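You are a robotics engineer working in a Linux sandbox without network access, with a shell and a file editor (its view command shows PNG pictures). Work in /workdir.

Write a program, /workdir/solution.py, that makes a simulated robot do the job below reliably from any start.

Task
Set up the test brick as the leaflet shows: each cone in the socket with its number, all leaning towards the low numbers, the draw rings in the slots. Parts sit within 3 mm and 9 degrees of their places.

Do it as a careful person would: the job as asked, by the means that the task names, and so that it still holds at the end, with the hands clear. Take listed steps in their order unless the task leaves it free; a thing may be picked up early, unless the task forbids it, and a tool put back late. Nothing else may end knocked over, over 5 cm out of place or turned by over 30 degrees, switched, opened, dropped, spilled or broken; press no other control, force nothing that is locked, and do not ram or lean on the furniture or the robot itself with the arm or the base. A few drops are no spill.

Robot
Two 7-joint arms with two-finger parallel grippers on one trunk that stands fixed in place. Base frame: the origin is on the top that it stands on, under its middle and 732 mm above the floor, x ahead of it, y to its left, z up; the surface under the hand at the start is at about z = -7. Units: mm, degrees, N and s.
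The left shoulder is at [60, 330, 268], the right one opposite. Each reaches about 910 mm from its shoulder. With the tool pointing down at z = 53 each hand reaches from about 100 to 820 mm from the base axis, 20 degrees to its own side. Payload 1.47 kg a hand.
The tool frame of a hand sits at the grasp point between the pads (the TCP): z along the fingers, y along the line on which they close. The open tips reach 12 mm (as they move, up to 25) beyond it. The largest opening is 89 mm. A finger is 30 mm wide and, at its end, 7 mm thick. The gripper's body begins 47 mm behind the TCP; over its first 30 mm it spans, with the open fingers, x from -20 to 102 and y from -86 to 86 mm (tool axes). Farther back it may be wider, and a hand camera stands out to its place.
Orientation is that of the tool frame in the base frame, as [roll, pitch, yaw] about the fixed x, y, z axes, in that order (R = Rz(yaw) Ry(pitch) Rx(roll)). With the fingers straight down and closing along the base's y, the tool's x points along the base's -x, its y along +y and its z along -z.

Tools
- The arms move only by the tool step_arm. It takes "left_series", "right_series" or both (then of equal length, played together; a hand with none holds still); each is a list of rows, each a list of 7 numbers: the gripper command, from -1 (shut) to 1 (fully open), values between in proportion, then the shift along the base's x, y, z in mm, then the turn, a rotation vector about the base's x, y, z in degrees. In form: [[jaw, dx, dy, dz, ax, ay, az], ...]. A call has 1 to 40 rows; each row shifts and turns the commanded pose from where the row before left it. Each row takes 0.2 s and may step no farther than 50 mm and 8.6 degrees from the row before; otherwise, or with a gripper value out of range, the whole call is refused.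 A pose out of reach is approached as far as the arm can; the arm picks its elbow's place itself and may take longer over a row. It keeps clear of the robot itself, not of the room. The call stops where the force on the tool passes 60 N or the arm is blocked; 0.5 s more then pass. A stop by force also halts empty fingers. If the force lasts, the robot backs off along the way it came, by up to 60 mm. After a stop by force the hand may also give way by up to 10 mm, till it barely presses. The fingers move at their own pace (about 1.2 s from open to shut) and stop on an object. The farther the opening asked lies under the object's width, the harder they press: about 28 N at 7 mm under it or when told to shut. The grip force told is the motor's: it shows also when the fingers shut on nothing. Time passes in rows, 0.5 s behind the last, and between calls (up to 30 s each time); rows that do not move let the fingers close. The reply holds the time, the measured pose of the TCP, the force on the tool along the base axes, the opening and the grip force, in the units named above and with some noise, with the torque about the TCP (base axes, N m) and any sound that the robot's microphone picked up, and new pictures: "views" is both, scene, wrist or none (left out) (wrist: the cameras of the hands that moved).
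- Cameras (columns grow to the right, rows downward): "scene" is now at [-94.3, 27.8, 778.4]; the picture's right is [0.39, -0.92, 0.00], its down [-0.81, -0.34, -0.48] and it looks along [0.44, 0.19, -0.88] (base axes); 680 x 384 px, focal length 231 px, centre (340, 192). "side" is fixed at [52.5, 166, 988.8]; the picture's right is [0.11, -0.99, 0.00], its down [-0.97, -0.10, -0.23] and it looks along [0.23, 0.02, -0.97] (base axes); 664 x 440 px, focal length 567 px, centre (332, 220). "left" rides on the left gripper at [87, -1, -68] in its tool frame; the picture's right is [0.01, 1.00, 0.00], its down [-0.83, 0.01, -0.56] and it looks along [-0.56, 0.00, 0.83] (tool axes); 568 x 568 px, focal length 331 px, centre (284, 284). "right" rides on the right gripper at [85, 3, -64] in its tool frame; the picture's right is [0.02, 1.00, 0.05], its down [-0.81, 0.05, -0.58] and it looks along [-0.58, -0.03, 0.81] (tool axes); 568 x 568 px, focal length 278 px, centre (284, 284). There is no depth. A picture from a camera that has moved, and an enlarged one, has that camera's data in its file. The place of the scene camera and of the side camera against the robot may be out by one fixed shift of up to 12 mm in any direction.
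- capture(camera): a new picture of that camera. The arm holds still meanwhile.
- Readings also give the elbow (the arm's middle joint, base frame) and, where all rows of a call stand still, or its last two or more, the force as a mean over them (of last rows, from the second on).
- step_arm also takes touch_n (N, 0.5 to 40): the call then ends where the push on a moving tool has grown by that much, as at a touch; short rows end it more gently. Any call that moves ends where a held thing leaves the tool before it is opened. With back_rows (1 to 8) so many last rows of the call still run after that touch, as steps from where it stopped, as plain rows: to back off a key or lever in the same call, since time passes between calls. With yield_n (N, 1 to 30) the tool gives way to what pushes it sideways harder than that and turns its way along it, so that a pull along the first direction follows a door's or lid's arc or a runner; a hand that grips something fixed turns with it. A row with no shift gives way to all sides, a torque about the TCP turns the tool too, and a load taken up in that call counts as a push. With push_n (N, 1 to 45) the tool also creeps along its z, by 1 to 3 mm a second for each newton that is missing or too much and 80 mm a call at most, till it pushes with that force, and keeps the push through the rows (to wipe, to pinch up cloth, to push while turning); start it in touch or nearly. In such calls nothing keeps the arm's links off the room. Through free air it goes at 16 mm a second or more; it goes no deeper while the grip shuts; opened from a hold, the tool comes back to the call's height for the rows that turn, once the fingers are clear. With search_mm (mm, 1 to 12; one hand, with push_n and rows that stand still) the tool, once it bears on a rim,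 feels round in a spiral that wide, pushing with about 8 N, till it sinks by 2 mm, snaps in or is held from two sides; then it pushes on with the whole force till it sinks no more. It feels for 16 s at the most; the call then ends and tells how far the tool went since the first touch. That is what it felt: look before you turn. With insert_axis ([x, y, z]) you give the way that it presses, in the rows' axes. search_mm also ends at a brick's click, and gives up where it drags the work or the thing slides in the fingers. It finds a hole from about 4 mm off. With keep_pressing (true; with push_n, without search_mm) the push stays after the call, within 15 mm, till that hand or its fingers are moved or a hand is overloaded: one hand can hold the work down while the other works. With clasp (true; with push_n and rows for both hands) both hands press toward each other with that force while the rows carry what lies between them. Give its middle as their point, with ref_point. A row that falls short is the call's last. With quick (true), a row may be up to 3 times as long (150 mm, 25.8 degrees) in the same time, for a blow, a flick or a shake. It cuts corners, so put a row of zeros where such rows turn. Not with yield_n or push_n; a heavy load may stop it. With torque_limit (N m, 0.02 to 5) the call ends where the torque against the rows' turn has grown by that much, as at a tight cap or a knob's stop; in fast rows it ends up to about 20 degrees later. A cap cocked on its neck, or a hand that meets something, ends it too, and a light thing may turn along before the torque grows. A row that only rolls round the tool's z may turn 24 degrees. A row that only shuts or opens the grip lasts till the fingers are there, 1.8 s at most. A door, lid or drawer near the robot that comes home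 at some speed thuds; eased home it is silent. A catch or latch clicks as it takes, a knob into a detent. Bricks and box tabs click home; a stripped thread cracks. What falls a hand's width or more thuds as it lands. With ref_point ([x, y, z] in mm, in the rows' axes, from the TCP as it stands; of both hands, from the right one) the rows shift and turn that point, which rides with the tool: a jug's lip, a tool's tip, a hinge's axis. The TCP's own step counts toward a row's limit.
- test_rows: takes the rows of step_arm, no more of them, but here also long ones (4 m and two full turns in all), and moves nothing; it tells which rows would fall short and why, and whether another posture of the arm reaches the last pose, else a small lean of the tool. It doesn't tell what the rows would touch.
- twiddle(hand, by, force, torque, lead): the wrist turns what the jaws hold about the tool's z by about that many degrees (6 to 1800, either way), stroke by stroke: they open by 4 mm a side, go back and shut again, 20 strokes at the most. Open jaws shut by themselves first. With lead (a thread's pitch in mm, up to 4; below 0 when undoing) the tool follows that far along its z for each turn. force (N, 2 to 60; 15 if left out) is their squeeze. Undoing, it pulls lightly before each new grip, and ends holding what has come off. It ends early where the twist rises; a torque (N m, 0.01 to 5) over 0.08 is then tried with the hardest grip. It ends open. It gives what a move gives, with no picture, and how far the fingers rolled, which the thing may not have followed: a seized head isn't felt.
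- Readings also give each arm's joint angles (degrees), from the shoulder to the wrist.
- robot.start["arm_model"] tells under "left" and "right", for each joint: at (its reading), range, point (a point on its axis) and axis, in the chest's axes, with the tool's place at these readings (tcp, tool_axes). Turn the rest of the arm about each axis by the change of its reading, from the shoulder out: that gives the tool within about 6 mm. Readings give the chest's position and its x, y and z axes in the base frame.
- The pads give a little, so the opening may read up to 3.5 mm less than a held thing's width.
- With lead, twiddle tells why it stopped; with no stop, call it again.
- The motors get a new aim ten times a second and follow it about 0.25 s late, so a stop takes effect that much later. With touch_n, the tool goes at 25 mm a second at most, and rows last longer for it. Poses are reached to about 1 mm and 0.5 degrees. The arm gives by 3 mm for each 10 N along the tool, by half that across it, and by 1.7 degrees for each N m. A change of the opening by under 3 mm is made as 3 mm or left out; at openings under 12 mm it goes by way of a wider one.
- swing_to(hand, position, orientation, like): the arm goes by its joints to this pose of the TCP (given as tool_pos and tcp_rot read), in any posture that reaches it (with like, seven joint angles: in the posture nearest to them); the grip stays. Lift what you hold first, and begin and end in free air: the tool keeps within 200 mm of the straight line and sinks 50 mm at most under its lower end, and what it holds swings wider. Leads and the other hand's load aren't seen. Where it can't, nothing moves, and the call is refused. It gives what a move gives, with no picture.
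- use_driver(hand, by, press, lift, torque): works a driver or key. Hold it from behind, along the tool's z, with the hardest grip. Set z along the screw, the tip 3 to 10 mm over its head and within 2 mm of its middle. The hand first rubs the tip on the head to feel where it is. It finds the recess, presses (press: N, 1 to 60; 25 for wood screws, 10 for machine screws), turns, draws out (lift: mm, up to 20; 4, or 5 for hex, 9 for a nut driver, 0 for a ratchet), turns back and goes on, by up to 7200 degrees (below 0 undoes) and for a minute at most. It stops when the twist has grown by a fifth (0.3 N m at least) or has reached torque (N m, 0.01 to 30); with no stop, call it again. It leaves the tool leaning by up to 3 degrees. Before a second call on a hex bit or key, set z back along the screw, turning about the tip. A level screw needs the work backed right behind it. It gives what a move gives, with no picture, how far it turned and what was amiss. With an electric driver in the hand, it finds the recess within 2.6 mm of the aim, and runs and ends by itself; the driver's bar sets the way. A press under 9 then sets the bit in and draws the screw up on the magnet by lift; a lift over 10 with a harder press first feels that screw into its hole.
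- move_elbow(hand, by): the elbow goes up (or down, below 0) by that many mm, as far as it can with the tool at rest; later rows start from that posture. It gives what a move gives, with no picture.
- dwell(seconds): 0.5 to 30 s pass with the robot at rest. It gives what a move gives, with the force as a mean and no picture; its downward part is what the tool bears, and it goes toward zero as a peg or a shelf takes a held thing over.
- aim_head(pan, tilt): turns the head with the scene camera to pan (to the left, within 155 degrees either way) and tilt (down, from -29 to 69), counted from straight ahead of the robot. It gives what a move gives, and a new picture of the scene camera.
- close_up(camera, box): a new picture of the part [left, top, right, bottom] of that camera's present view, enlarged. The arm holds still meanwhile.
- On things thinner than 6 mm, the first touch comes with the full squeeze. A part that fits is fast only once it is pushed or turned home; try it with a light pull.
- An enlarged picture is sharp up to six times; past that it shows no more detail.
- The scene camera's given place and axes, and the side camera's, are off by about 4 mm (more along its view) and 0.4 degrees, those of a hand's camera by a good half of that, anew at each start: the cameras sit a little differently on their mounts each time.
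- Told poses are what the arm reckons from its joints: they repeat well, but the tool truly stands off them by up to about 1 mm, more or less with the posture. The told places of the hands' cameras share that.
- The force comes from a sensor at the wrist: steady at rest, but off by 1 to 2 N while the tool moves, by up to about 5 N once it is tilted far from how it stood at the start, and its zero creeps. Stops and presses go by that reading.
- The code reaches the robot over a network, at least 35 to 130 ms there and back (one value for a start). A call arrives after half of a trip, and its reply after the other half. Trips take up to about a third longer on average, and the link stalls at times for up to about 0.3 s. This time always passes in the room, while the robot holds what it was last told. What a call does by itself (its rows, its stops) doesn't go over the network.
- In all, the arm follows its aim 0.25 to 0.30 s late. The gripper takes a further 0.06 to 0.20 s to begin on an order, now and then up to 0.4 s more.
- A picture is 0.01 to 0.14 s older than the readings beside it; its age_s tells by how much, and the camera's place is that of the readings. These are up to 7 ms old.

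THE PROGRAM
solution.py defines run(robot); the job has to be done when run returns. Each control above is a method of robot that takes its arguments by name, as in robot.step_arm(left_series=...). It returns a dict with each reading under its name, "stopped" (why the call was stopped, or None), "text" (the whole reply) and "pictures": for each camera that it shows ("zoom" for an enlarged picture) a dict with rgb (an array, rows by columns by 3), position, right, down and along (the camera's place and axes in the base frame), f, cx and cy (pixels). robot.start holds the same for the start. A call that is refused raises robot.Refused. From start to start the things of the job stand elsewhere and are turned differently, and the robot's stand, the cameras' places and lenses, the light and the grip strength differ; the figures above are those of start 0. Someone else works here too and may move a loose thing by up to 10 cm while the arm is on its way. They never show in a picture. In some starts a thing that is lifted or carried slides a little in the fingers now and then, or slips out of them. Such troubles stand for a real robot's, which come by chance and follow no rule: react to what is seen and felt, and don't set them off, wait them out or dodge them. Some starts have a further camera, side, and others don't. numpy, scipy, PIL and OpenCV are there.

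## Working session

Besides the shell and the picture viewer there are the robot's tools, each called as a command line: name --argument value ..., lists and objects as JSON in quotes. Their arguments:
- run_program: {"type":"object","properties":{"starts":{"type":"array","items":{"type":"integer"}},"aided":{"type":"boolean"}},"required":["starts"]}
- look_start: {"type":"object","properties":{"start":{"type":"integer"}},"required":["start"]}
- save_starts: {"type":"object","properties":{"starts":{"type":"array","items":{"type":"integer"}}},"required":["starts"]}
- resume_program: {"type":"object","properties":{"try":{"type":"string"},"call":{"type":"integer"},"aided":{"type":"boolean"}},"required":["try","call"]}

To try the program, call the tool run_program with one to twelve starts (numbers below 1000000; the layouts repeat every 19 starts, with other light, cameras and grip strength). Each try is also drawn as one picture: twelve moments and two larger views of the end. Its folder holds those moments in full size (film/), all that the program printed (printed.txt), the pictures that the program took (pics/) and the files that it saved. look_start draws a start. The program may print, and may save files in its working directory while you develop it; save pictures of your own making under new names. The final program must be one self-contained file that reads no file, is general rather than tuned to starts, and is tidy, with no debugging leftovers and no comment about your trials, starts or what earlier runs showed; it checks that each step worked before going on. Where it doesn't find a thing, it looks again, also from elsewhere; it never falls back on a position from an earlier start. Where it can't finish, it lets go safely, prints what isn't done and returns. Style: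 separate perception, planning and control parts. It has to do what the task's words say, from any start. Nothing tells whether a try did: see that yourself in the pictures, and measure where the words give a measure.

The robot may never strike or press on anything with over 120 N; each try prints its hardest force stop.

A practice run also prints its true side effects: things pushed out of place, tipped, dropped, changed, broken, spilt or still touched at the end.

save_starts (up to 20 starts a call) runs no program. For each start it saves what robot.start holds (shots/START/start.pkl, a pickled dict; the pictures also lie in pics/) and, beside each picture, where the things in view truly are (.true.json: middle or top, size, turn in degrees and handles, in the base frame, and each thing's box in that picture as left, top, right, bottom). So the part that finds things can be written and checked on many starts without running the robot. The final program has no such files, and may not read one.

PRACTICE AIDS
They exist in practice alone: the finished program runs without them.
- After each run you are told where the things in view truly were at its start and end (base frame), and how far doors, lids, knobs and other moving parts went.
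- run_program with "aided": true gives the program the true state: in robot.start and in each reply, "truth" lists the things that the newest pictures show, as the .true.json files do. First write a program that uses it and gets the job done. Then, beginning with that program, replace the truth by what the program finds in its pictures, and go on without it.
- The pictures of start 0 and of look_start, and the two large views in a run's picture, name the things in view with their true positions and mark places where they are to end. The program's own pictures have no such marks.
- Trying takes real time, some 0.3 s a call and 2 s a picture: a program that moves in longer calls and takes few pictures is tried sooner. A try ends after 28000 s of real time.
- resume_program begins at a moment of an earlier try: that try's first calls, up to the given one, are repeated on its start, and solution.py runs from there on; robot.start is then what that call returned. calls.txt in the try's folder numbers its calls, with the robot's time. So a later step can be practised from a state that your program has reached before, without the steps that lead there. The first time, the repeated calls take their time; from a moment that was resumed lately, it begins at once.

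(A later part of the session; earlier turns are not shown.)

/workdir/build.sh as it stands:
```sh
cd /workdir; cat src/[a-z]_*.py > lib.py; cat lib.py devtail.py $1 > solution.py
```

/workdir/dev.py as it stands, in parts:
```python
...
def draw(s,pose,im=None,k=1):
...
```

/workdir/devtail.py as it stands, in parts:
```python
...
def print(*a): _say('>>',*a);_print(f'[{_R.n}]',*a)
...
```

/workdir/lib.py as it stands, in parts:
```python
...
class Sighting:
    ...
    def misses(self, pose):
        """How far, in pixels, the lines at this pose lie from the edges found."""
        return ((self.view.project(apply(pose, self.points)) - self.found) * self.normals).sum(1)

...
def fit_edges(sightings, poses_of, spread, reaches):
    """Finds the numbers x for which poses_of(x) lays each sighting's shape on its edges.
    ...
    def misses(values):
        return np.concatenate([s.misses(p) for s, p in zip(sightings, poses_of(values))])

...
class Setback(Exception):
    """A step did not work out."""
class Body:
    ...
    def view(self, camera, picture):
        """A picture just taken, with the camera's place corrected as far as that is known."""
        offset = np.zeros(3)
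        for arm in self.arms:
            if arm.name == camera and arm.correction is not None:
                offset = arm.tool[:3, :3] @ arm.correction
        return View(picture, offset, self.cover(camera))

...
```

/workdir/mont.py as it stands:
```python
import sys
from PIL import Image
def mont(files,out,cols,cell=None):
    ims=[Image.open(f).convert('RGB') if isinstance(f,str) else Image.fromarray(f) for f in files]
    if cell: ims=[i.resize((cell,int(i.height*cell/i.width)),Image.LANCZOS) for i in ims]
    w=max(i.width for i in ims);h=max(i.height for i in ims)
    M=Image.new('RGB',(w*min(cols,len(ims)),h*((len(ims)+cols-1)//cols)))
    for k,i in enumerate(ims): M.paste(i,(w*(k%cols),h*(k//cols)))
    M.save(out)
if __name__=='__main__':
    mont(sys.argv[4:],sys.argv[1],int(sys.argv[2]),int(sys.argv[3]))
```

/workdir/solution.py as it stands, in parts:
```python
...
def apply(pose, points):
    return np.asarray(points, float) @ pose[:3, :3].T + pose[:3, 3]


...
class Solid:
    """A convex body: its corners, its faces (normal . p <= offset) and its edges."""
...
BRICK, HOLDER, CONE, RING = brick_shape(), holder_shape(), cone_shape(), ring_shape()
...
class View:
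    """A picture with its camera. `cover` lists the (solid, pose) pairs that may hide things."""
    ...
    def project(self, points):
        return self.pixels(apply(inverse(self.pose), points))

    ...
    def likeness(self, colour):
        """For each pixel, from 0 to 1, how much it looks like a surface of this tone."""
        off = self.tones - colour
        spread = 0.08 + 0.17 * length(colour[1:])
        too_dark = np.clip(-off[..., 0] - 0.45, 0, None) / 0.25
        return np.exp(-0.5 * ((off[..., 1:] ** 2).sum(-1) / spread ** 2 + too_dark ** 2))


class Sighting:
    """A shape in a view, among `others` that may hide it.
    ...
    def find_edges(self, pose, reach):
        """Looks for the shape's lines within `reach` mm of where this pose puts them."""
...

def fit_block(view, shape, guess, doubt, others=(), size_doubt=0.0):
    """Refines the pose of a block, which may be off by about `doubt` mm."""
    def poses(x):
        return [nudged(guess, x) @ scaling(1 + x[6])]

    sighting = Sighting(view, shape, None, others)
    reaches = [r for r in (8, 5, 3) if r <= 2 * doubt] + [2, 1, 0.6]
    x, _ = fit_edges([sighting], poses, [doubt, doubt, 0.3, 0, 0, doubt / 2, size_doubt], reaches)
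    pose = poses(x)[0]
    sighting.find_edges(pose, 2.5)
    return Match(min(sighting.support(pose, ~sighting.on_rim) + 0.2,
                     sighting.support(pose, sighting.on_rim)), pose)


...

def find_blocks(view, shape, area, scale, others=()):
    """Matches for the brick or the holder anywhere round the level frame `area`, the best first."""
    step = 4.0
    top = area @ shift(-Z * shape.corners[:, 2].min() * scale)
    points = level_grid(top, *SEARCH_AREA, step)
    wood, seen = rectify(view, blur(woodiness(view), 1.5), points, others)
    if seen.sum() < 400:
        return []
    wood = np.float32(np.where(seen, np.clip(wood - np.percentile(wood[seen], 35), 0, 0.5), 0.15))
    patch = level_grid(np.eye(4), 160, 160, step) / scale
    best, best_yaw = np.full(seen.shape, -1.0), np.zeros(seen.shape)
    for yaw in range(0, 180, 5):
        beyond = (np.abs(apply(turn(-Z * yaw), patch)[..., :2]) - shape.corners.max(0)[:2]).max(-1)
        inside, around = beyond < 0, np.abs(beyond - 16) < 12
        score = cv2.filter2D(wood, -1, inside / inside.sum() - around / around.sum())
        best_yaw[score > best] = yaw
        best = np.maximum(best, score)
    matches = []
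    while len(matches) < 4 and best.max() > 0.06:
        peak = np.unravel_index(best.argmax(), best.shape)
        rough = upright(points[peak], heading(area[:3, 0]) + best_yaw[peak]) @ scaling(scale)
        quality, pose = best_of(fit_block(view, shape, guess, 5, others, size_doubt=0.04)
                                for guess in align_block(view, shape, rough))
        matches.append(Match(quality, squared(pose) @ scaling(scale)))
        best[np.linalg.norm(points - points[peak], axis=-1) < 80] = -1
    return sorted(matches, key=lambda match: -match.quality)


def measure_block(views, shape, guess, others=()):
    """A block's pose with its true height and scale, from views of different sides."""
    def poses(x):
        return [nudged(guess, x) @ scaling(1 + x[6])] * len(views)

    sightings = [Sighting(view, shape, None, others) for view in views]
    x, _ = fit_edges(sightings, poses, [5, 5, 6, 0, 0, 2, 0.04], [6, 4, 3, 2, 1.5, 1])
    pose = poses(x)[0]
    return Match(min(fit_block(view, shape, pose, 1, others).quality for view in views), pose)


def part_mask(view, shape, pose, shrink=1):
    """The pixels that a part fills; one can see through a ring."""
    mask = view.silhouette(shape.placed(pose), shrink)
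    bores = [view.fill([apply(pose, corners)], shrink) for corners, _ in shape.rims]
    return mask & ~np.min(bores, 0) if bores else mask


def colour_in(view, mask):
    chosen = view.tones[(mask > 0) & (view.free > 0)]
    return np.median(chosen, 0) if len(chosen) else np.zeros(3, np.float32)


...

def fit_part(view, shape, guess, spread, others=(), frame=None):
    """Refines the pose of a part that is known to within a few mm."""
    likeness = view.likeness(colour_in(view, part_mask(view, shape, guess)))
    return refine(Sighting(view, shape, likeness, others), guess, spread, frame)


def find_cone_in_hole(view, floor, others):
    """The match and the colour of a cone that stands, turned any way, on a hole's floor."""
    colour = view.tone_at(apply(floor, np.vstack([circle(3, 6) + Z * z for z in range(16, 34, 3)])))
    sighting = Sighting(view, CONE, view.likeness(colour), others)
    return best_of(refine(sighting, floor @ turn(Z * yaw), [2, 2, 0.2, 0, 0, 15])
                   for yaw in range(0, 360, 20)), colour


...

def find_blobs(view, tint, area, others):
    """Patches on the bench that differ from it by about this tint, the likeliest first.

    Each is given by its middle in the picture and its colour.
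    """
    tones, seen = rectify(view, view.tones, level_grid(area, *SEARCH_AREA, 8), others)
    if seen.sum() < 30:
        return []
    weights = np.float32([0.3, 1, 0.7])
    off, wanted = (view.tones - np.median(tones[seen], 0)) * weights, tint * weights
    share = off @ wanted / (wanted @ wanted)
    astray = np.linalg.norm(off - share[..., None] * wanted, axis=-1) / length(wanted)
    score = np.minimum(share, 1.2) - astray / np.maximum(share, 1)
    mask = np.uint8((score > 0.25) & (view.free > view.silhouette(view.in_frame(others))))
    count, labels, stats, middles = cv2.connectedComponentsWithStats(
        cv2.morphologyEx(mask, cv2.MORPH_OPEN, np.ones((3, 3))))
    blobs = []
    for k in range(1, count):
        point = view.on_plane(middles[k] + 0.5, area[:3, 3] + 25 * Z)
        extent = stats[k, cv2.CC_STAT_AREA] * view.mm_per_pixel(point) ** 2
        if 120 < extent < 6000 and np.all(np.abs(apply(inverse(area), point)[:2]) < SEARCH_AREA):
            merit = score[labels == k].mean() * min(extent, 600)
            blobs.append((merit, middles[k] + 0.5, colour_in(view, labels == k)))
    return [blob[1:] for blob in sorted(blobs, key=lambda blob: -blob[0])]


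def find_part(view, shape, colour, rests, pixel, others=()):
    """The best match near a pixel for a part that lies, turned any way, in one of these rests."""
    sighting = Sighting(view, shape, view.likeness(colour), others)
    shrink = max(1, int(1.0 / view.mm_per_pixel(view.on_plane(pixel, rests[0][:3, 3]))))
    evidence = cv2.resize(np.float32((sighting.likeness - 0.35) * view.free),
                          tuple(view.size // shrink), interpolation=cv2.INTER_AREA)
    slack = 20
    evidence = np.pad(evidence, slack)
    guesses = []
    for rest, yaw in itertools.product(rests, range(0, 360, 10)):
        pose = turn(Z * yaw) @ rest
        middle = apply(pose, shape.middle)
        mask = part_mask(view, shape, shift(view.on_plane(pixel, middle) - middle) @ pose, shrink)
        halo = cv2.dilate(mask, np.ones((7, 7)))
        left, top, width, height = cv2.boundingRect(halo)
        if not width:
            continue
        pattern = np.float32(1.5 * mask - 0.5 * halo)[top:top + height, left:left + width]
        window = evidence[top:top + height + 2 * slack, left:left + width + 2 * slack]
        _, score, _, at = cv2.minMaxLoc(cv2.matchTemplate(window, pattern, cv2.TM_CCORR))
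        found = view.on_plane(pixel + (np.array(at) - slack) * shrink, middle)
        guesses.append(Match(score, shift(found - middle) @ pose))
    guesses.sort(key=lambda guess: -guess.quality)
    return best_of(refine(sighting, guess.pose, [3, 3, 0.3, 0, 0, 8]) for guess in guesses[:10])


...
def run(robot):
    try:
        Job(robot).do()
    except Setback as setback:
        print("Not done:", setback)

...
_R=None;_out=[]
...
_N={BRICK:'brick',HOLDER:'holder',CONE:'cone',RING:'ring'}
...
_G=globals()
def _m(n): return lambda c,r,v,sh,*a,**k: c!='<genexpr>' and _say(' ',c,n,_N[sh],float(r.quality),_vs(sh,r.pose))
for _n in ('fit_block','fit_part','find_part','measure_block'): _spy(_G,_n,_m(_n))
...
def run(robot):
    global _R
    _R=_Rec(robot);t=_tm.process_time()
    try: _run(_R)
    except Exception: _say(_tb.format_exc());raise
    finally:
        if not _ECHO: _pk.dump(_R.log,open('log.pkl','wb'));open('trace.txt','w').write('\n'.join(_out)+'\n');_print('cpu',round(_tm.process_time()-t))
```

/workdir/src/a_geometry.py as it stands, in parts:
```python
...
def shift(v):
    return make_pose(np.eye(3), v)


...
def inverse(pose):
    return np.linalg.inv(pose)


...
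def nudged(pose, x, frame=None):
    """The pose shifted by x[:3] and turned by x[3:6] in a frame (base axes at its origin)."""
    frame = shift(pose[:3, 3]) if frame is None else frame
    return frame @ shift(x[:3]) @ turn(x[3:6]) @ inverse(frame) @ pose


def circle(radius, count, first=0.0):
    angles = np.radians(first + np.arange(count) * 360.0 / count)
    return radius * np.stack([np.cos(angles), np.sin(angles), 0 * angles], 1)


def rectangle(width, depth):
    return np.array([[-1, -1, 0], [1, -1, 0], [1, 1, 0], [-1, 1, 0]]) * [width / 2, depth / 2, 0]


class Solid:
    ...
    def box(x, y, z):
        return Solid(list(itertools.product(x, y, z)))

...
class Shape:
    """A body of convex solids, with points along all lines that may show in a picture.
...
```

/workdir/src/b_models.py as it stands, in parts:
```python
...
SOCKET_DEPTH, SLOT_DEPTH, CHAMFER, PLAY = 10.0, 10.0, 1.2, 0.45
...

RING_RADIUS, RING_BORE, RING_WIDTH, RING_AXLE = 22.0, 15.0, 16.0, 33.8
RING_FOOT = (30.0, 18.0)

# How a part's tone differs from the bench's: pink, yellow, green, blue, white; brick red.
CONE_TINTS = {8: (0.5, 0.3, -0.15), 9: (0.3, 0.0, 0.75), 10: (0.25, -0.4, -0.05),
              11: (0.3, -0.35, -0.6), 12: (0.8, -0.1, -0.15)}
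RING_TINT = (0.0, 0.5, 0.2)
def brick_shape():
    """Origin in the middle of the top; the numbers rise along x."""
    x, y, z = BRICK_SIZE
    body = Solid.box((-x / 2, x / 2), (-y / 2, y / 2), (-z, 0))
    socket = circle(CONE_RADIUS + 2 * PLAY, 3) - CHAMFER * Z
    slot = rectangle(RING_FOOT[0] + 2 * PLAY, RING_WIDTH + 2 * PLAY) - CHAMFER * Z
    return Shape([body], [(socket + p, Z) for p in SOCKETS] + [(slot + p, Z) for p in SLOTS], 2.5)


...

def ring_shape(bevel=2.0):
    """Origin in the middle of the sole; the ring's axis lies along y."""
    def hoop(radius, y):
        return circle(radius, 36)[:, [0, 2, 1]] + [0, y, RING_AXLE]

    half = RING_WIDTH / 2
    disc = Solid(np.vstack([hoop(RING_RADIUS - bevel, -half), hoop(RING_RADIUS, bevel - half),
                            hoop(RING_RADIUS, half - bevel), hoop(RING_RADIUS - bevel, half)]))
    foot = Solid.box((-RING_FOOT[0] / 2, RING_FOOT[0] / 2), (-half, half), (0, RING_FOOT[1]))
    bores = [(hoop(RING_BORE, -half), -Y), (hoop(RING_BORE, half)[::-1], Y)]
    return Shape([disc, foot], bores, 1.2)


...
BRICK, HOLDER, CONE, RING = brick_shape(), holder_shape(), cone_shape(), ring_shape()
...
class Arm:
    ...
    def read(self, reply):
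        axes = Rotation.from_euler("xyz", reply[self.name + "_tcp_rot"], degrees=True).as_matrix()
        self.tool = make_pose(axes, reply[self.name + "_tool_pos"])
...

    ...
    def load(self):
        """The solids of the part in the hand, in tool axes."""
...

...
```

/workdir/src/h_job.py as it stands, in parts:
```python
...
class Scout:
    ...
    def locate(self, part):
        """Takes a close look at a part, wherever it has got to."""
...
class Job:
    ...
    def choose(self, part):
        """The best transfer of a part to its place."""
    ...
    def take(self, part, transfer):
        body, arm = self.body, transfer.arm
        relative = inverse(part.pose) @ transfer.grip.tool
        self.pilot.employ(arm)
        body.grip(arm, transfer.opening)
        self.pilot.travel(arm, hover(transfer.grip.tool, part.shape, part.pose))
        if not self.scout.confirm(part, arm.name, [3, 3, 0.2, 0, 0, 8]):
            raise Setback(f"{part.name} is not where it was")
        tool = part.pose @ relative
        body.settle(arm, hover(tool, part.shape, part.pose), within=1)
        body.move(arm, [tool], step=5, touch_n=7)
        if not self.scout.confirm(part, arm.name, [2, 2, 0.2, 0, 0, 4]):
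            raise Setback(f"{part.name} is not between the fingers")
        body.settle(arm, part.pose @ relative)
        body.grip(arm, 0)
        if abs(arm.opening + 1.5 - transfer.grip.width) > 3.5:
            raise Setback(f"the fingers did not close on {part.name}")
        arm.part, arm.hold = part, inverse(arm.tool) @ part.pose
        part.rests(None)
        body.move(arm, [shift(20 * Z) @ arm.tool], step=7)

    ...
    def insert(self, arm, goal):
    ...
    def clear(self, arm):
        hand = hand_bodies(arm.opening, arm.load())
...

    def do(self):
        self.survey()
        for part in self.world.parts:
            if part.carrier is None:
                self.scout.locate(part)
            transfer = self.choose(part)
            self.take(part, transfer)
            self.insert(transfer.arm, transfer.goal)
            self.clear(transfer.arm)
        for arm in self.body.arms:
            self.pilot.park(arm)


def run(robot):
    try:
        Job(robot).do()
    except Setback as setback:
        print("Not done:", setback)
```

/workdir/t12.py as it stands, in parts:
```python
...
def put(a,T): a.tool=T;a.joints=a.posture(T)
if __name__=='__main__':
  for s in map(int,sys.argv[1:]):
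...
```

View /workdir/v/a.png

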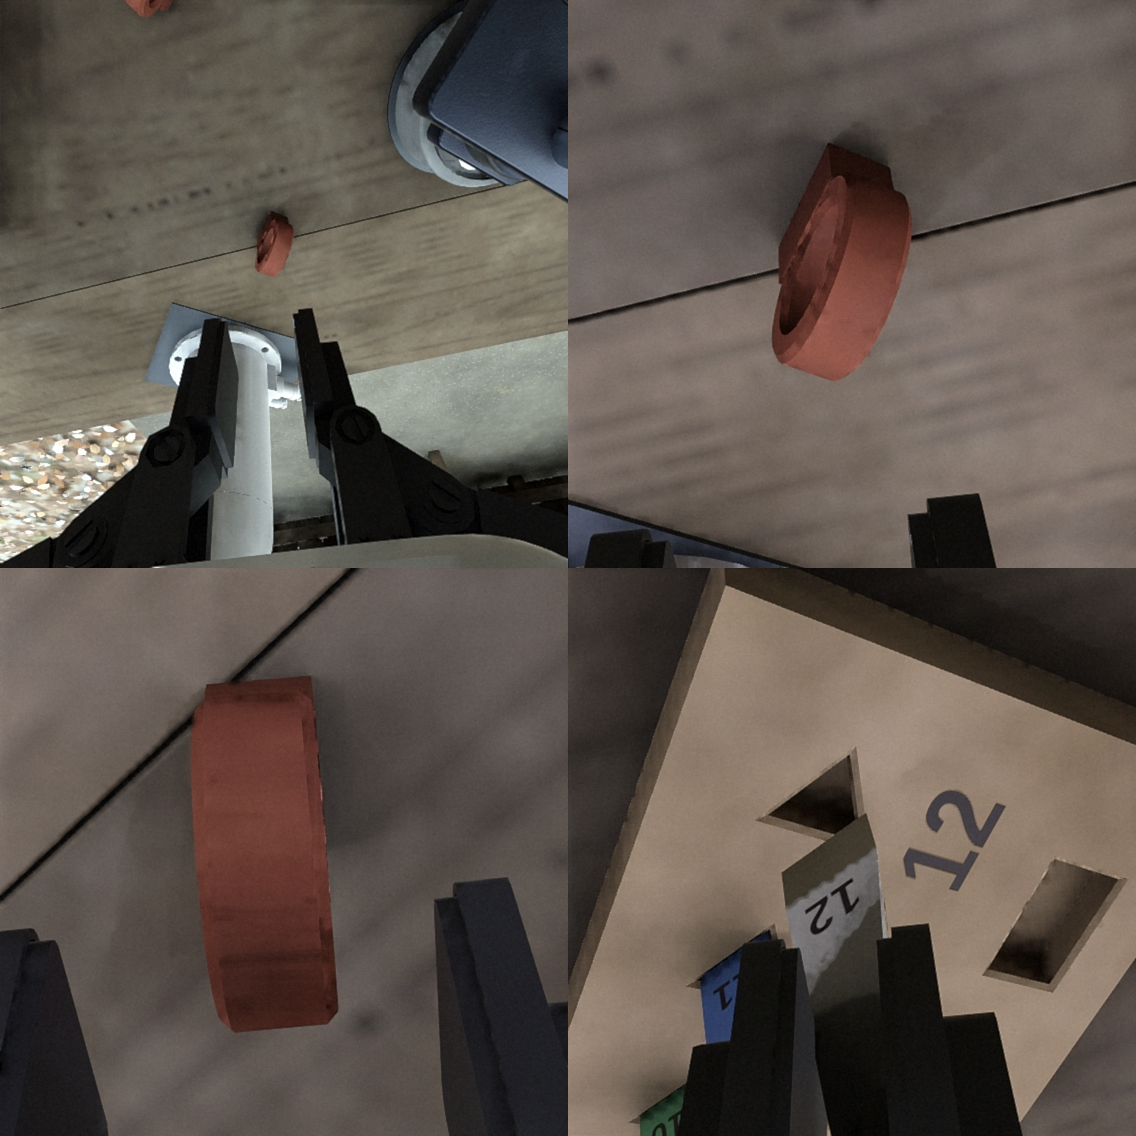

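```bash
cd /workdir; head -12 runs/007_start2/calls.txt; ls runs/007_start2/pics | head -24; cat runs/007_start2/pics/209_zoom.json; python - <<'E'
import pickle
L=pickle.load(open('runs/007_start2/log.pkl','rb'))
print(len(L), L[-1][0], L[-1][1], L[-1][2].keys())
print(L[-1][2]['truth'])
print([ (i,n) for i,(n,k,r) in enumerate(L) if r.get('pictures')][:12])
E
```

```text
1 2.0 s capture
2 3.4 s close_up
3 4.7 s close_up
4 5.1 s close_up
5 5.5 s close_up
6 5.9 s close_up
7 6.4 s test_rows
8 9.2 s step_arm
9 9.4 s test_rows
10 14.1 s step_arm
11 14.2 s capture
12 14.8 s close_up
000_left.json
000_left.png
000_right.json
000_right.png
000_scene.json
000_scene.png
000_side.json
000_side.png
001_scene.json
001_scene.png
002_zoom.json
002_zoom.png
003_zoom.json
003_zoom.png
004_zoom.json
004_zoom.png
005_zoom.json
005_zoom.png
006_zoom.json
006_zoom.png
012_left.json
012_left.png
013_zoom.json
013_zoom.png
{"position": [85.9, 218.5, 180.0], "right": [0.9962, -0.068, 0.0532], "down": [-0.0831, -0.9241, 0.373], "along": [0.0237, -0.376, -0.9264], "f": 1205.7, "cx": 335.0, "cy": 225.7, "age_s": 0.112}181 close_up {'camera': 'left', 'box': [192, 222, 348, 378]} dict_keys(['stopped', 'text', '3.64 times; it has an f, cx and cy of its own', 'truth', 'pictures'])
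[{'name': 'firing cone', 'centre': [373.0, 215.0, 58.0], 'size': [21.0, 18.0, 75.0], 'yaw': -89.0, 'tilt': 0, 'foot_top_z': [21.0, 96.0]}, {'name': 'firing cone', 'centre': [373.0, 172.0, 58.0], 'size': [21.0, 18.0, 75.0], 'yaw': -90.0, 'tilt': 0, 'foot_top_z': [21.0, 96.0]}, {'name': 'firing cone', 'centre': [374.0, 130.0, 58.0], 'size': [21.0, 18.0, 75.0], 'yaw': -90.0, 'tilt': 0, 'foot_top_z': [21.0, 96.0]}, {'name': 'firing cone', 'centre': [373.0, 88.0, 58.0], 'size': [21.0, 18.0, 75.0], 'yaw': -90.0, 'tilt': 0, 'foot_top_z': [21.0, 96.0]}, {'name': 'firing cone', 'centre': [373.0, 46.0, 58.0], 'size': [21.0, 18.0, 75.0], 'yaw': -90.0, 'tilt': 0, 'foot_top_z': [21.0, 96.0]}, {'name': 'draw ring', 'centre': [83.0, 150.0, 27.0], 'size': [44.0, 16.0, 56.0], 'yaw': -90.0, 'tilt': 0, 'foot_top_z': [-2.0, 55.0]}, {'name': 'draw ring', 'centre': [203.0, 28.0, 27.0], 'size': [44.0, 16.0, 56.0], 'yaw': 73.0, 'tilt': 0, 'foot_top_z': [-2.0, 55.0]}, {'name': 'draw ring', 'centre': [459.0, 85.0, 27.0], 'size': [44.0, 16.0, 56.0], 'yaw': -91.0, 'tilt': 0, 'foot_top_z': [-2.0, 55.0]}, {'name': 'test brick', 'centre': [347.0, 128.0, 15.0], 'size': [230.0, 114.0, 32.0], 'yaw': -90.0, 'tilt': 0, 'foot_top_z': [-2.0, 31.0]}]
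[(0, 'start'), (1, 'capture'), (2, 'close_up'), (3, 'close_up'), (4, 'close_up'), (5, 'close_up'), (6, 'close_up'), (11, 'capture'), (12, 'close_up'), (13, 'close_up'), (16, 'capture'), (17, 'close_up')]
```

```bash
cd /workdir; cat > replay.py <<'E'
"""replay.py RUN : replays a run with its own solution.py and stores the perception calls as cases."""
import sys,pickle,glob,importlib.util,numpy as np,os,json
from PIL import Image
class End(BaseException): pass
def load_log(run):
    L=pickle.load(open(run+'/log.pkl','rb'))
    nums=sorted({os.path.basename(f).split('_')[0] for f in glob.glob(run+'/pics/*.png')},key=int);i=0
    for n,k,r in L:
        if r.get('pictures'):
            for c,p in r['pictures'].items(): p['file']=f'{run}/pics/{nums[i]}_{c}.png'
            i+=1
    return L
def with_rgb(p): return dict(p,rgb=np.array(Image.open(p['file']).convert('RGB')))
class Fake:
    class Refused(Exception): pass
    def __init__(s,run,upto=10**9):
        s.L=load_log(run);s.i=0;s.upto=upto;s.start=s.get(0)
    def get(s,i):
        r=dict(s.L[i][2]);r['pictures']={c:with_rgb(p) for c,p in (r.get('pictures') or {}).items()};return r
    def __getattr__(s,name):
        def f(**k):
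            s.i+=1
            if s.i>=len(s.L) or s.i>s.upto or s.L[s.i][0]!=name: raise End(s.i,name)
            if 'refused' in s.L[s.i][2]: raise s.Refused(s.L[s.i][2]['refused'])
            return s.get(s.i)
        return f
def module(path):
    sp=importlib.util.spec_from_file_location('sol',path);m=importlib.util.module_from_spec(sp);sp.loader.exec_module(m);return m
def cases(run):
    if os.path.exists(run+'/cases.pkl'): return pickle.load(open(run+'/cases.pkl','rb'))
    m=module(run+'/solution.py');m._ECHO=True;m._print=lambda *a:None;out=[]
    init=m.View.__init__
    def vi(s,p,offset=(0,0,0),cover=()):
        init(s,p,offset,cover);s._src=({k:v for k,v in p.items() if k!='rgb'},offset)
    m.View.__init__=vi
    def enc(a):
        if isinstance(a,m.View): return ('#view',*a._src,enc(a.cover))
        if isinstance(a,m.Shape): return ('#shape',m._N[a].upper())
        if isinstance(a,m.Solid): return ('#solid',a.corners)
        if isinstance(a,(list,tuple)): return [enc(x) for x in a]
        return a
    for name in ('fit_block','fit_part','find_part','measure_block','find_blocks','find_cone_in_hole','find_blobs'):
        def wrap(f,name=name):
            def g(*a,**k):
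                c=sys._getframe(1).f_code.co_name;r=f(*a,**k)
                if c!='<genexpr>': out.append(dict(run=run,n=m._R.n,fn=name,caller=c,args=enc(a),kw={x:enc(y) for x,y in k.items()},result=enc(r),truth=m._R.truth))
                return r
            return g
        if hasattr(m,name): setattr(m,name,wrap(getattr(m,name)))
    try: m.run(Fake(run))
    except End as e: print('replay ended',e)
    except Exception as e: print('exception',repr(e))
    pickle.dump(out,open(run+'/cases.pkl','wb'));return out
_S={}
def dec(a,lib):
    if isinstance(a,tuple):
        if a[0]=='#view': return lib.View(with_rgb(a[1]),a[2],dec(a[3],lib))
        if a[0]=='#shape': return getattr(lib,a[1])
        if a[0]=='#solid':
            k=a[1].tobytes()
            if k not in _S: _S[k]=lib.Solid(a[1])
            return _S[k]
    if isinstance(a,list): return [dec(x,lib) for x in a]
    return a
if __name__=='__main__':
    for r in sys.argv[1:]: print(r,len(cases(r)))
E
time python replay.py runs/007_start2
cat > t15.py <<'E'
from dev import *;import lib,replay;from lib import *
C=[c for c in replay.cases('runs/007_start2') if c['n']>=176 and c['fn'] in('fit_part','find_part')]
ims=[]
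for c in C:
    a=replay.dec(c['args'],lib);v=a[0];pose=c['result'][1]
    s=Sighting(v,RING,v.likeness(colour_in(v,part_mask(v,RING,pose))));s.find_edges(pose,2)
    im=draw(s,pose,k=2);u=v.project(apply(pose,RING.middle)).astype(int)*2
    ims.append(im[max(0,u[1]-420):u[1]+420,u[0]-250:u[0]+250])
mont(ims,'v/a.png',2)
E
python t15.py
```

```text
runs/007_start2 76
real	0m18.438s
user	0m17.908s
sys	0m0.606s
```

View /workdir/v/a.png

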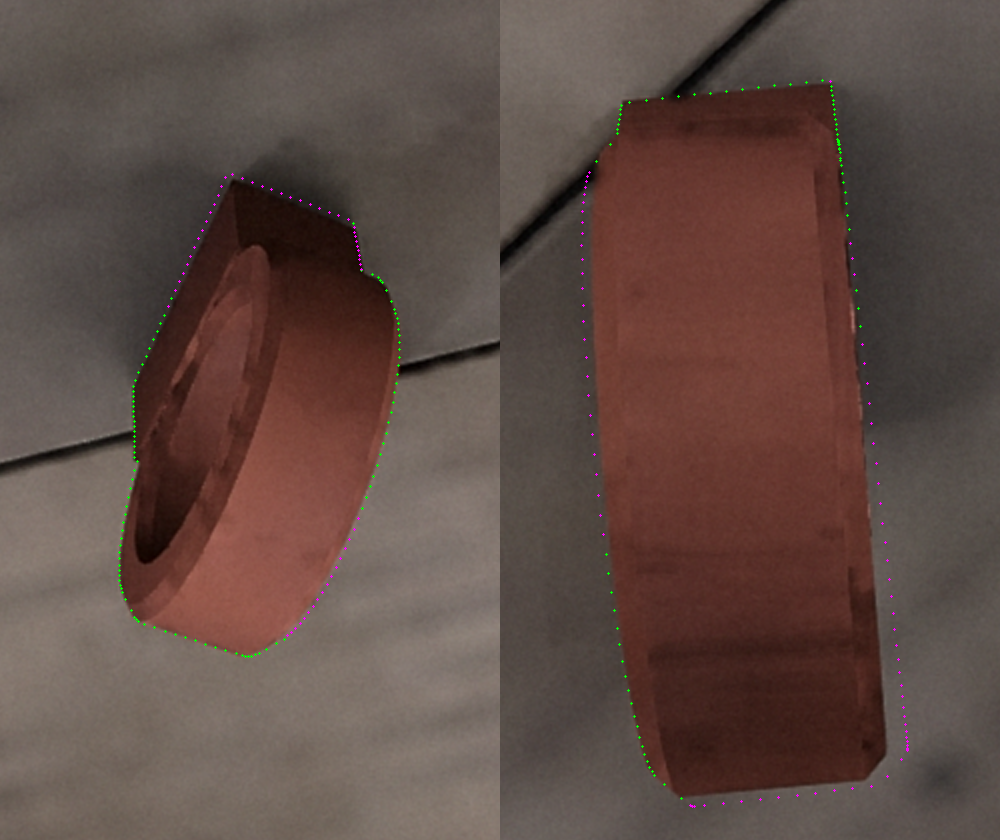

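```bash
cd /workdir; cat > t16.py <<'E'
from dev import *;import lib,replay,sys;from lib import *
from scipy.optimize import least_squares
C=[c for c in replay.cases('runs/007_start2') if c['n']>=176 and c['fn'] in('fit_part','find_part')]
def mk(p):
    R,half,bev,bevr,ax,fx,fy=p
    def hoop(r,y): return circle(r,36)[:,[0,2,1]]+[0,y,ax]
    disc=Solid(np.vstack([hoop(R-bevr,-half),hoop(R,bev-half),hoop(R,half-bev),hoop(R-bevr,half)]))
    foot=Solid.box((-fx/2,fx/2),(-fy/2,fy/2),(0,18))
    return Shape([disc,foot],[(hoop(15,-half),-Y),(hoop(15,half)[::-1],Y)],1.2)
V=[replay.dec(c['args'],lib)[0] for c in C];P=[c['result'][1] for c in C]
LK=[v.likeness(colour_in(v,part_mask(v,RING,p))) for v,p in zip(V,P)]
def ev(p,show=False):
    sh=mk(p);S=[Sighting(v,sh,l) for v,l in zip(V,LK)]
    f=lambda x:[nudged(P[1],x[:6]),shift(x[6:9])@nudged(P[1],x[:6])]
    x,_=fit_edges(S,f,[2,2,2,0,0,4,.3,.3,.3],[3,2,1,1])
    out=[];ims=[]
    for s,q in zip(S,f(x)):
        s.find_edges(q,1.5);m=(s.misses(q)*s.step)[s.outline];out.append(np.minimum(np.abs(m),.6).mean())
        if show:
            im=draw(s,q,k=2);u=s.view.project(apply(q,RING.middle)).astype(int)*2;ims.append(im[max(0,u[1]-420):u[1]+420,u[0]-250:u[0]+250])
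    if show: mont(ims,'v/a.png',2);print(x,out)
    return sum(out)
p=np.array([22,7.5,1.6,1.6,33.8,30,16.]);b=ev(p)
for st in (.4,.2,.1):
  for it in range(2):
    for i in range(7):
        for sg in (1,-1):
            q=p.copy();q[i]+=sg*st;e=ev(q)
            if e<b: b,p=e,q;break
    print(p,b)
ev(p,True)
E
python t16.py
```

```text
[21.6  7.5  1.6  2.  33.4 29.6 15.6] 0.1785034797628397
[21.6  7.5  1.6  1.6 33.  29.6 15.6] 0.1556341850154408
[21.8  7.5  1.6  1.8 33.  29.6 15.8] 0.1274022201405285
[21.8  7.5  1.6  1.8 32.8 29.4 15.8] 0.12139003626322854
[21.8  7.5  1.6  1.8 32.8 29.5 15.8] 0.12074121183156106
[21.8  7.5  1.6  1.8 32.7 29.5 15.8] 0.11706469282176599
[-0.21  0.9   1.77  0.    0.   -1.79 -0.11 -0.06 -0.01] [np.float64(0.06410474240362825), np.float64(0.05295995041813774)]
```

View /workdir/v/a.png

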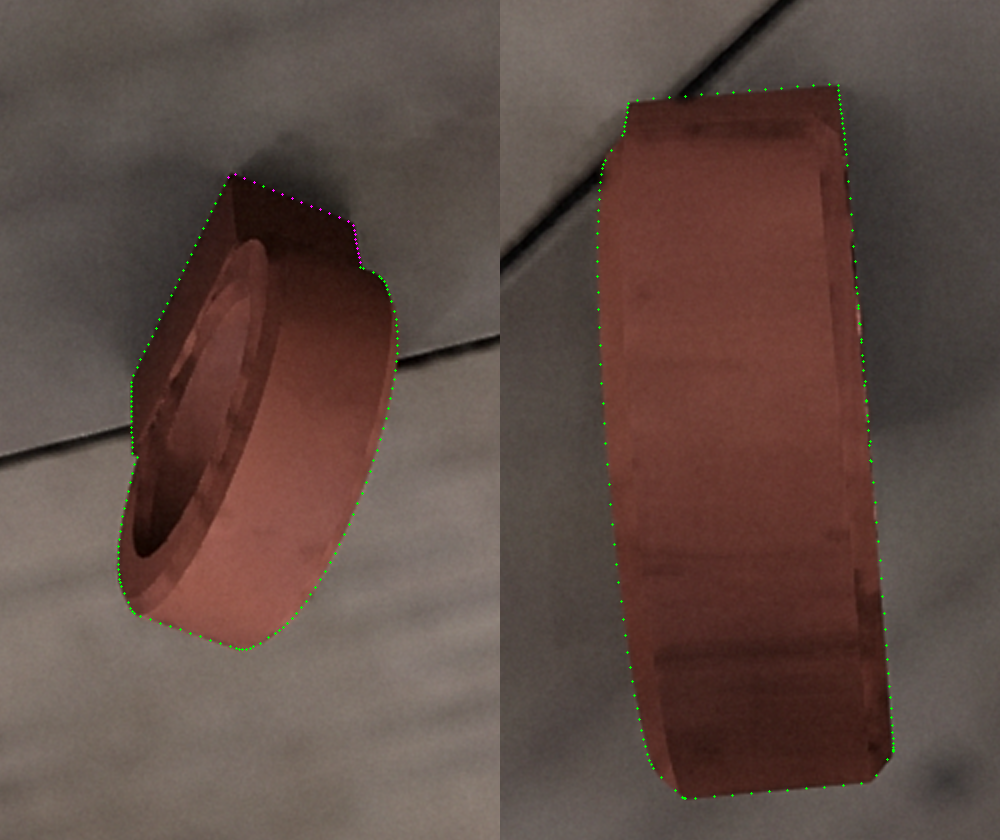

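```bash
cd /workdir; python - <<'E'
import re
def sub(f,a,b):
    s=open(f).read();assert a in s,(f,a);open(f,'w').write(s.replace(a,b))
f='src/b_models.py'
sub(f,"""RING_RADIUS, RING_BORE, RING_WIDTH, RING_AXLE = 22.0, 15.0, 16.0, 33.8
RING_FOOT = (30.0, 18.0)""","""RING_RADIUS, RING_BORE, RING_WIDTH, RING_AXLE = 21.9, 15.0, 15.1, 33.6
RING_FOOT = (29.8, 16.0, 18.0)""")
sub(f,"rectangle(RING_FOOT[0] + 2 * PLAY, RING_WIDTH + 2 * PLAY)","rectangle(RING_FOOT[0] + 2 * PLAY, RING_FOOT[1] + 2 * PLAY)")
sub(f,"def ring_shape(bevel=2.0)","def ring_shape(bevel=1.7)")
sub(f,"""    foot = Solid.box((-RING_FOOT[0] / 2, RING_FOOT[0] / 2), (-half, half), (0, RING_FOOT[1]))
""","""    x, y, z = RING_FOOT
    foot = Solid.box((-x / 2, x / 2), (-y / 2, y / 2), (0, z))
""")
sub(f,"""CONE_TINTS = {8: (0.5, 0.3, -0.15), 9: (0.3, 0.0, 0.75), 10: (0.25, -0.4, -0.05),
              11: (0.3, -0.35, -0.6), 12: (0.8, -0.1, -0.15)}""","""CONE_TINTS = {8: (0.45, 0.3, -0.08), 9: (0.3, 0.0, 0.65), 10: (0.2, -0.45, -0.03),
              11: (0.1, -0.33, -0.68), 12: (0.6, -0.07, -0.15)}""")
f='src/h_job.py'
sub(f,"[3, 3, 0.2, 0, 0, 8]","[3, 3, 0.5, 0, 0, 8]")
sub(f,"[2, 2, 0.2, 0, 0, 4]","[2, 2, 0.5, 0, 0, 4]")
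sub(f,"""        for part in self.world.parts:
            if part.carrier is None:
                self.scout.locate(part)
            transfer = self.choose(part)
            self.take(part, transfer)
            self.insert(transfer.arm, transfer.goal)
            self.clear(transfer.arm)
""","""        for part in self.world.parts:
            for attempt in range(3):
                try:
                    if all(arm.part is None for arm in self.body.arms):
                        if attempt or part.carrier is None:
                            self.scout.locate(part)
                        transfer = self.choose(part)
                        seat = inverse(self.world.blocks[BRICK]) @ transfer.goal
                        self.take(part, transfer)
                    self.insert(transfer.arm, self.world.blocks[BRICK] @ seat)
                    break
                except Setback as setback:
                    print(setback)
                    if part.carrier is BRICK:
                        break
                finally:
                    for arm in self.body.arms:
                        if arm.opening < 2.5:
                            arm.part = None
                        if arm not in self.pilot.parked:
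                            self.clear(arm)
            else:
                raise Setback("gave up")
""")
E
cat > sub.py <<'E'
def sub(f,a,b):
    f=[g for g in __import__('glob').glob(f'src/{f}_*.py')][0] if len(f)==1 else f
    s=open(f).read();assert s.count(a)==1,(f,s.count(a),a);open(f,'w').write(s.replace(a,b))
E
sh build.sh
```

```text
(no output)
```

run_program --starts '[0,1,3]' --aided true

```text
start 0: the program ran to its end; ended at 222 s after 201 calls; force stops 0; side effects: draw ring is still touched; picture: runs/008_start0/film.png
truly, at the start (base frame, mm): firing cone middle [342.0, 445.0, 38.0], turned 35.0 degrees; firing cone middle [401.0, 444.0, 38.0], turned 9.0 degrees; firing cone middle [322.0, 315.0, 38.0], turned 41.0 degrees; firing cone middle [294.0, 371.0, 38.0], turned -14.0 degrees; firing cone middle [359.0, 380.0, 38.0], turned -120.0 degrees; draw ring middle [411.0, 247.0, 21.0], turned -5.0 degrees; draw ring middle [192.0, -4.0, 21.0], turned 97.0 degrees; draw ring middle [353.0, 32.0, 21.0], turned -73.0 degrees; leaflet middle [564.0, 125.0, 122.0], turned -92.0 degrees; cone holder middle [338.0, 395.0, 2.0], turned -123.0 degrees; test brick middle [256.0, 150.0, 9.0], turned -100.0 degrees
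truly, at the end (base frame, mm): firing cone middle [297.0, 229.0, 52.0], turned -100.0 degrees; firing cone middle [290.0, 187.0, 52.0], turned -100.0 degrees; firing cone middle [282.0, 147.0, 52.0], turned -100.0 degrees; firing cone middle [275.0, 106.0, 52.0], turned -100.0 degrees; firing cone middle [268.0, 65.0, 52.0], turned -100.0 degrees; draw ring middle [411.0, 247.0, 21.0], turned -5.0 degrees; draw ring middle [211.0, 91.0, 136.0], turned 80.0 degrees; draw ring middle [353.0, 32.0, 21.0], turned -73.0 degrees; test brick middle [257.0, 150.0, 9.0], turned -100.0 degrees; leaflet middle [564.0, 125.0, 122.0], turned -92.0 degrees; cone holder middle [338.0, 395.0, 2.0], turned -123.0 degrees; brush jar middle [465.0, -392.0, 59.0], turned 134.0 degrees
[160] cone 12 does not stand in its place
[184] a block was moved
[192] a block was moved
[200] a block was moved
[201] Not done: gave up
cpu 26

start 1: the program ran to its end; ended at 279 s after 271 calls; force stops 0; side effects: none; picture: runs/008_start1/film.png
truly, at the start (base frame, mm): firing cone middle [233.0, -84.0, 42.0], turned -94.0 degrees; firing cone middle [215.0, -18.0, 42.0], turned -135.0 degrees; firing cone middle [198.0, -138.0, 42.0], turned -66.0 degrees; firing cone middle [251.0, -149.0, 42.0], turned -141.0 degrees; firing cone middle [176.0, -55.0, 42.0], turned -166.0 degrees; draw ring middle [318.0, -262.0, 25.0], turned 178.0 degrees; draw ring middle [602.0, -474.0, 25.0], turned 73.0 degrees; draw ring middle [444.0, -347.0, 25.0], turned 44.0 degrees; leaflet middle [635.0, -24.0, 136.0], turned -41.0 degrees; test brick middle [470.0, -156.0, 14.0], turned -47.0 degrees; cone holder middle [211.0, -90.0, 7.0], turned -74.0 degrees
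truly, at the end (base frame, mm): firing cone middle [434.0, -79.0, 55.0], turned -47.0 degrees; firing cone middle [461.0, -108.0, 55.0], turned -47.0 degrees; firing cone middle [488.0, -138.0, 55.0], turned -48.0 degrees; firing cone middle [514.0, -167.0, 55.0], turned -48.0 degrees; firing cone middle [176.0, -55.0, 42.0], turned -166.0 degrees; draw ring middle [318.0, -262.0, 25.0], turned 178.0 degrees; draw ring middle [602.0, -474.0, 25.0], turned 73.0 degrees; draw ring middle [444.0, -347.0, 25.0], turned 44.0 degrees; cone holder middle [211.0, -90.0, 7.0], turned -74.0 degrees; test brick middle [470.0, -156.0, 14.0], turned -48.0 degrees; leaflet middle [635.0, -24.0, 136.0], turned -41.0 degrees
[236] cone 12 is not where it was
[253] cone 12 is not where it was
[270] cone 12 is not where it was
[271] Not done: gave up
cpu 46

start 3: the program ran to its end; ended at 224 s after 208 calls; force stops 0; side effects: draw ring is still touched; picture: runs/008_start3/film.png
truly, at the start (base frame, mm): firing cone middle [619.0, 243.0, 37.0], turned 159.0 degrees; firing cone middle [649.0, 368.0, 37.0], turned 0.0 degrees; firing cone middle [708.0, 356.0, 37.0], turned -176.0 degrees; firing cone middle [595.0, 299.0, 37.0], turned -12.0 degrees; firing cone middle [664.0, 301.0, 37.0], turned -89.0 degrees; draw ring middle [360.0, -16.0, 20.0], turned 140.0 degrees; draw ring middle [154.0, 74.0, 20.0], turned 115.0 degrees; draw ring middle [187.0, 287.0, 20.0], turned 108.0 degrees; leaflet middle [657.0, 70.0, 116.0], turned -131.0 degrees; test brick middle [367.0, 162.0, 8.0], turned -124.0 degrees; cone holder middle [643.0, 317.0, 1.0], turned -127.0 degrees
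truly, at the end (base frame, mm): firing cone middle [436.0, 217.0, 51.0], turned -123.0 degrees; firing cone middle [413.0, 182.0, 51.0], turned -124.0 degrees; firing cone middle [390.0, 148.0, 51.0], turned -124.0 degrees; firing cone middle [367.0, 113.0, 51.0], turned -124.0 degrees; firing cone middle [344.0, 77.0, 51.0], turned -124.0 degrees; draw ring middle [360.0, -16.0, 20.0], turned 140.0 degrees; draw ring middle [304.0, 111.0, 135.0], turned 57.0 degrees; draw ring middle [187.0, 287.0, 20.0], turned 108.0 degrees; test brick middle [368.0, 160.0, 8.0], turned -124.0 degrees; leaflet middle [657.0, 70.0, 116.0], turned -131.0 degrees; cone holder middle [643.0, 317.0, 1.0], turned -127.0 degrees
[191] a block was moved
[199] a block was moved
[207] a block was moved
[208] Not done: gave up
cpu 26
```

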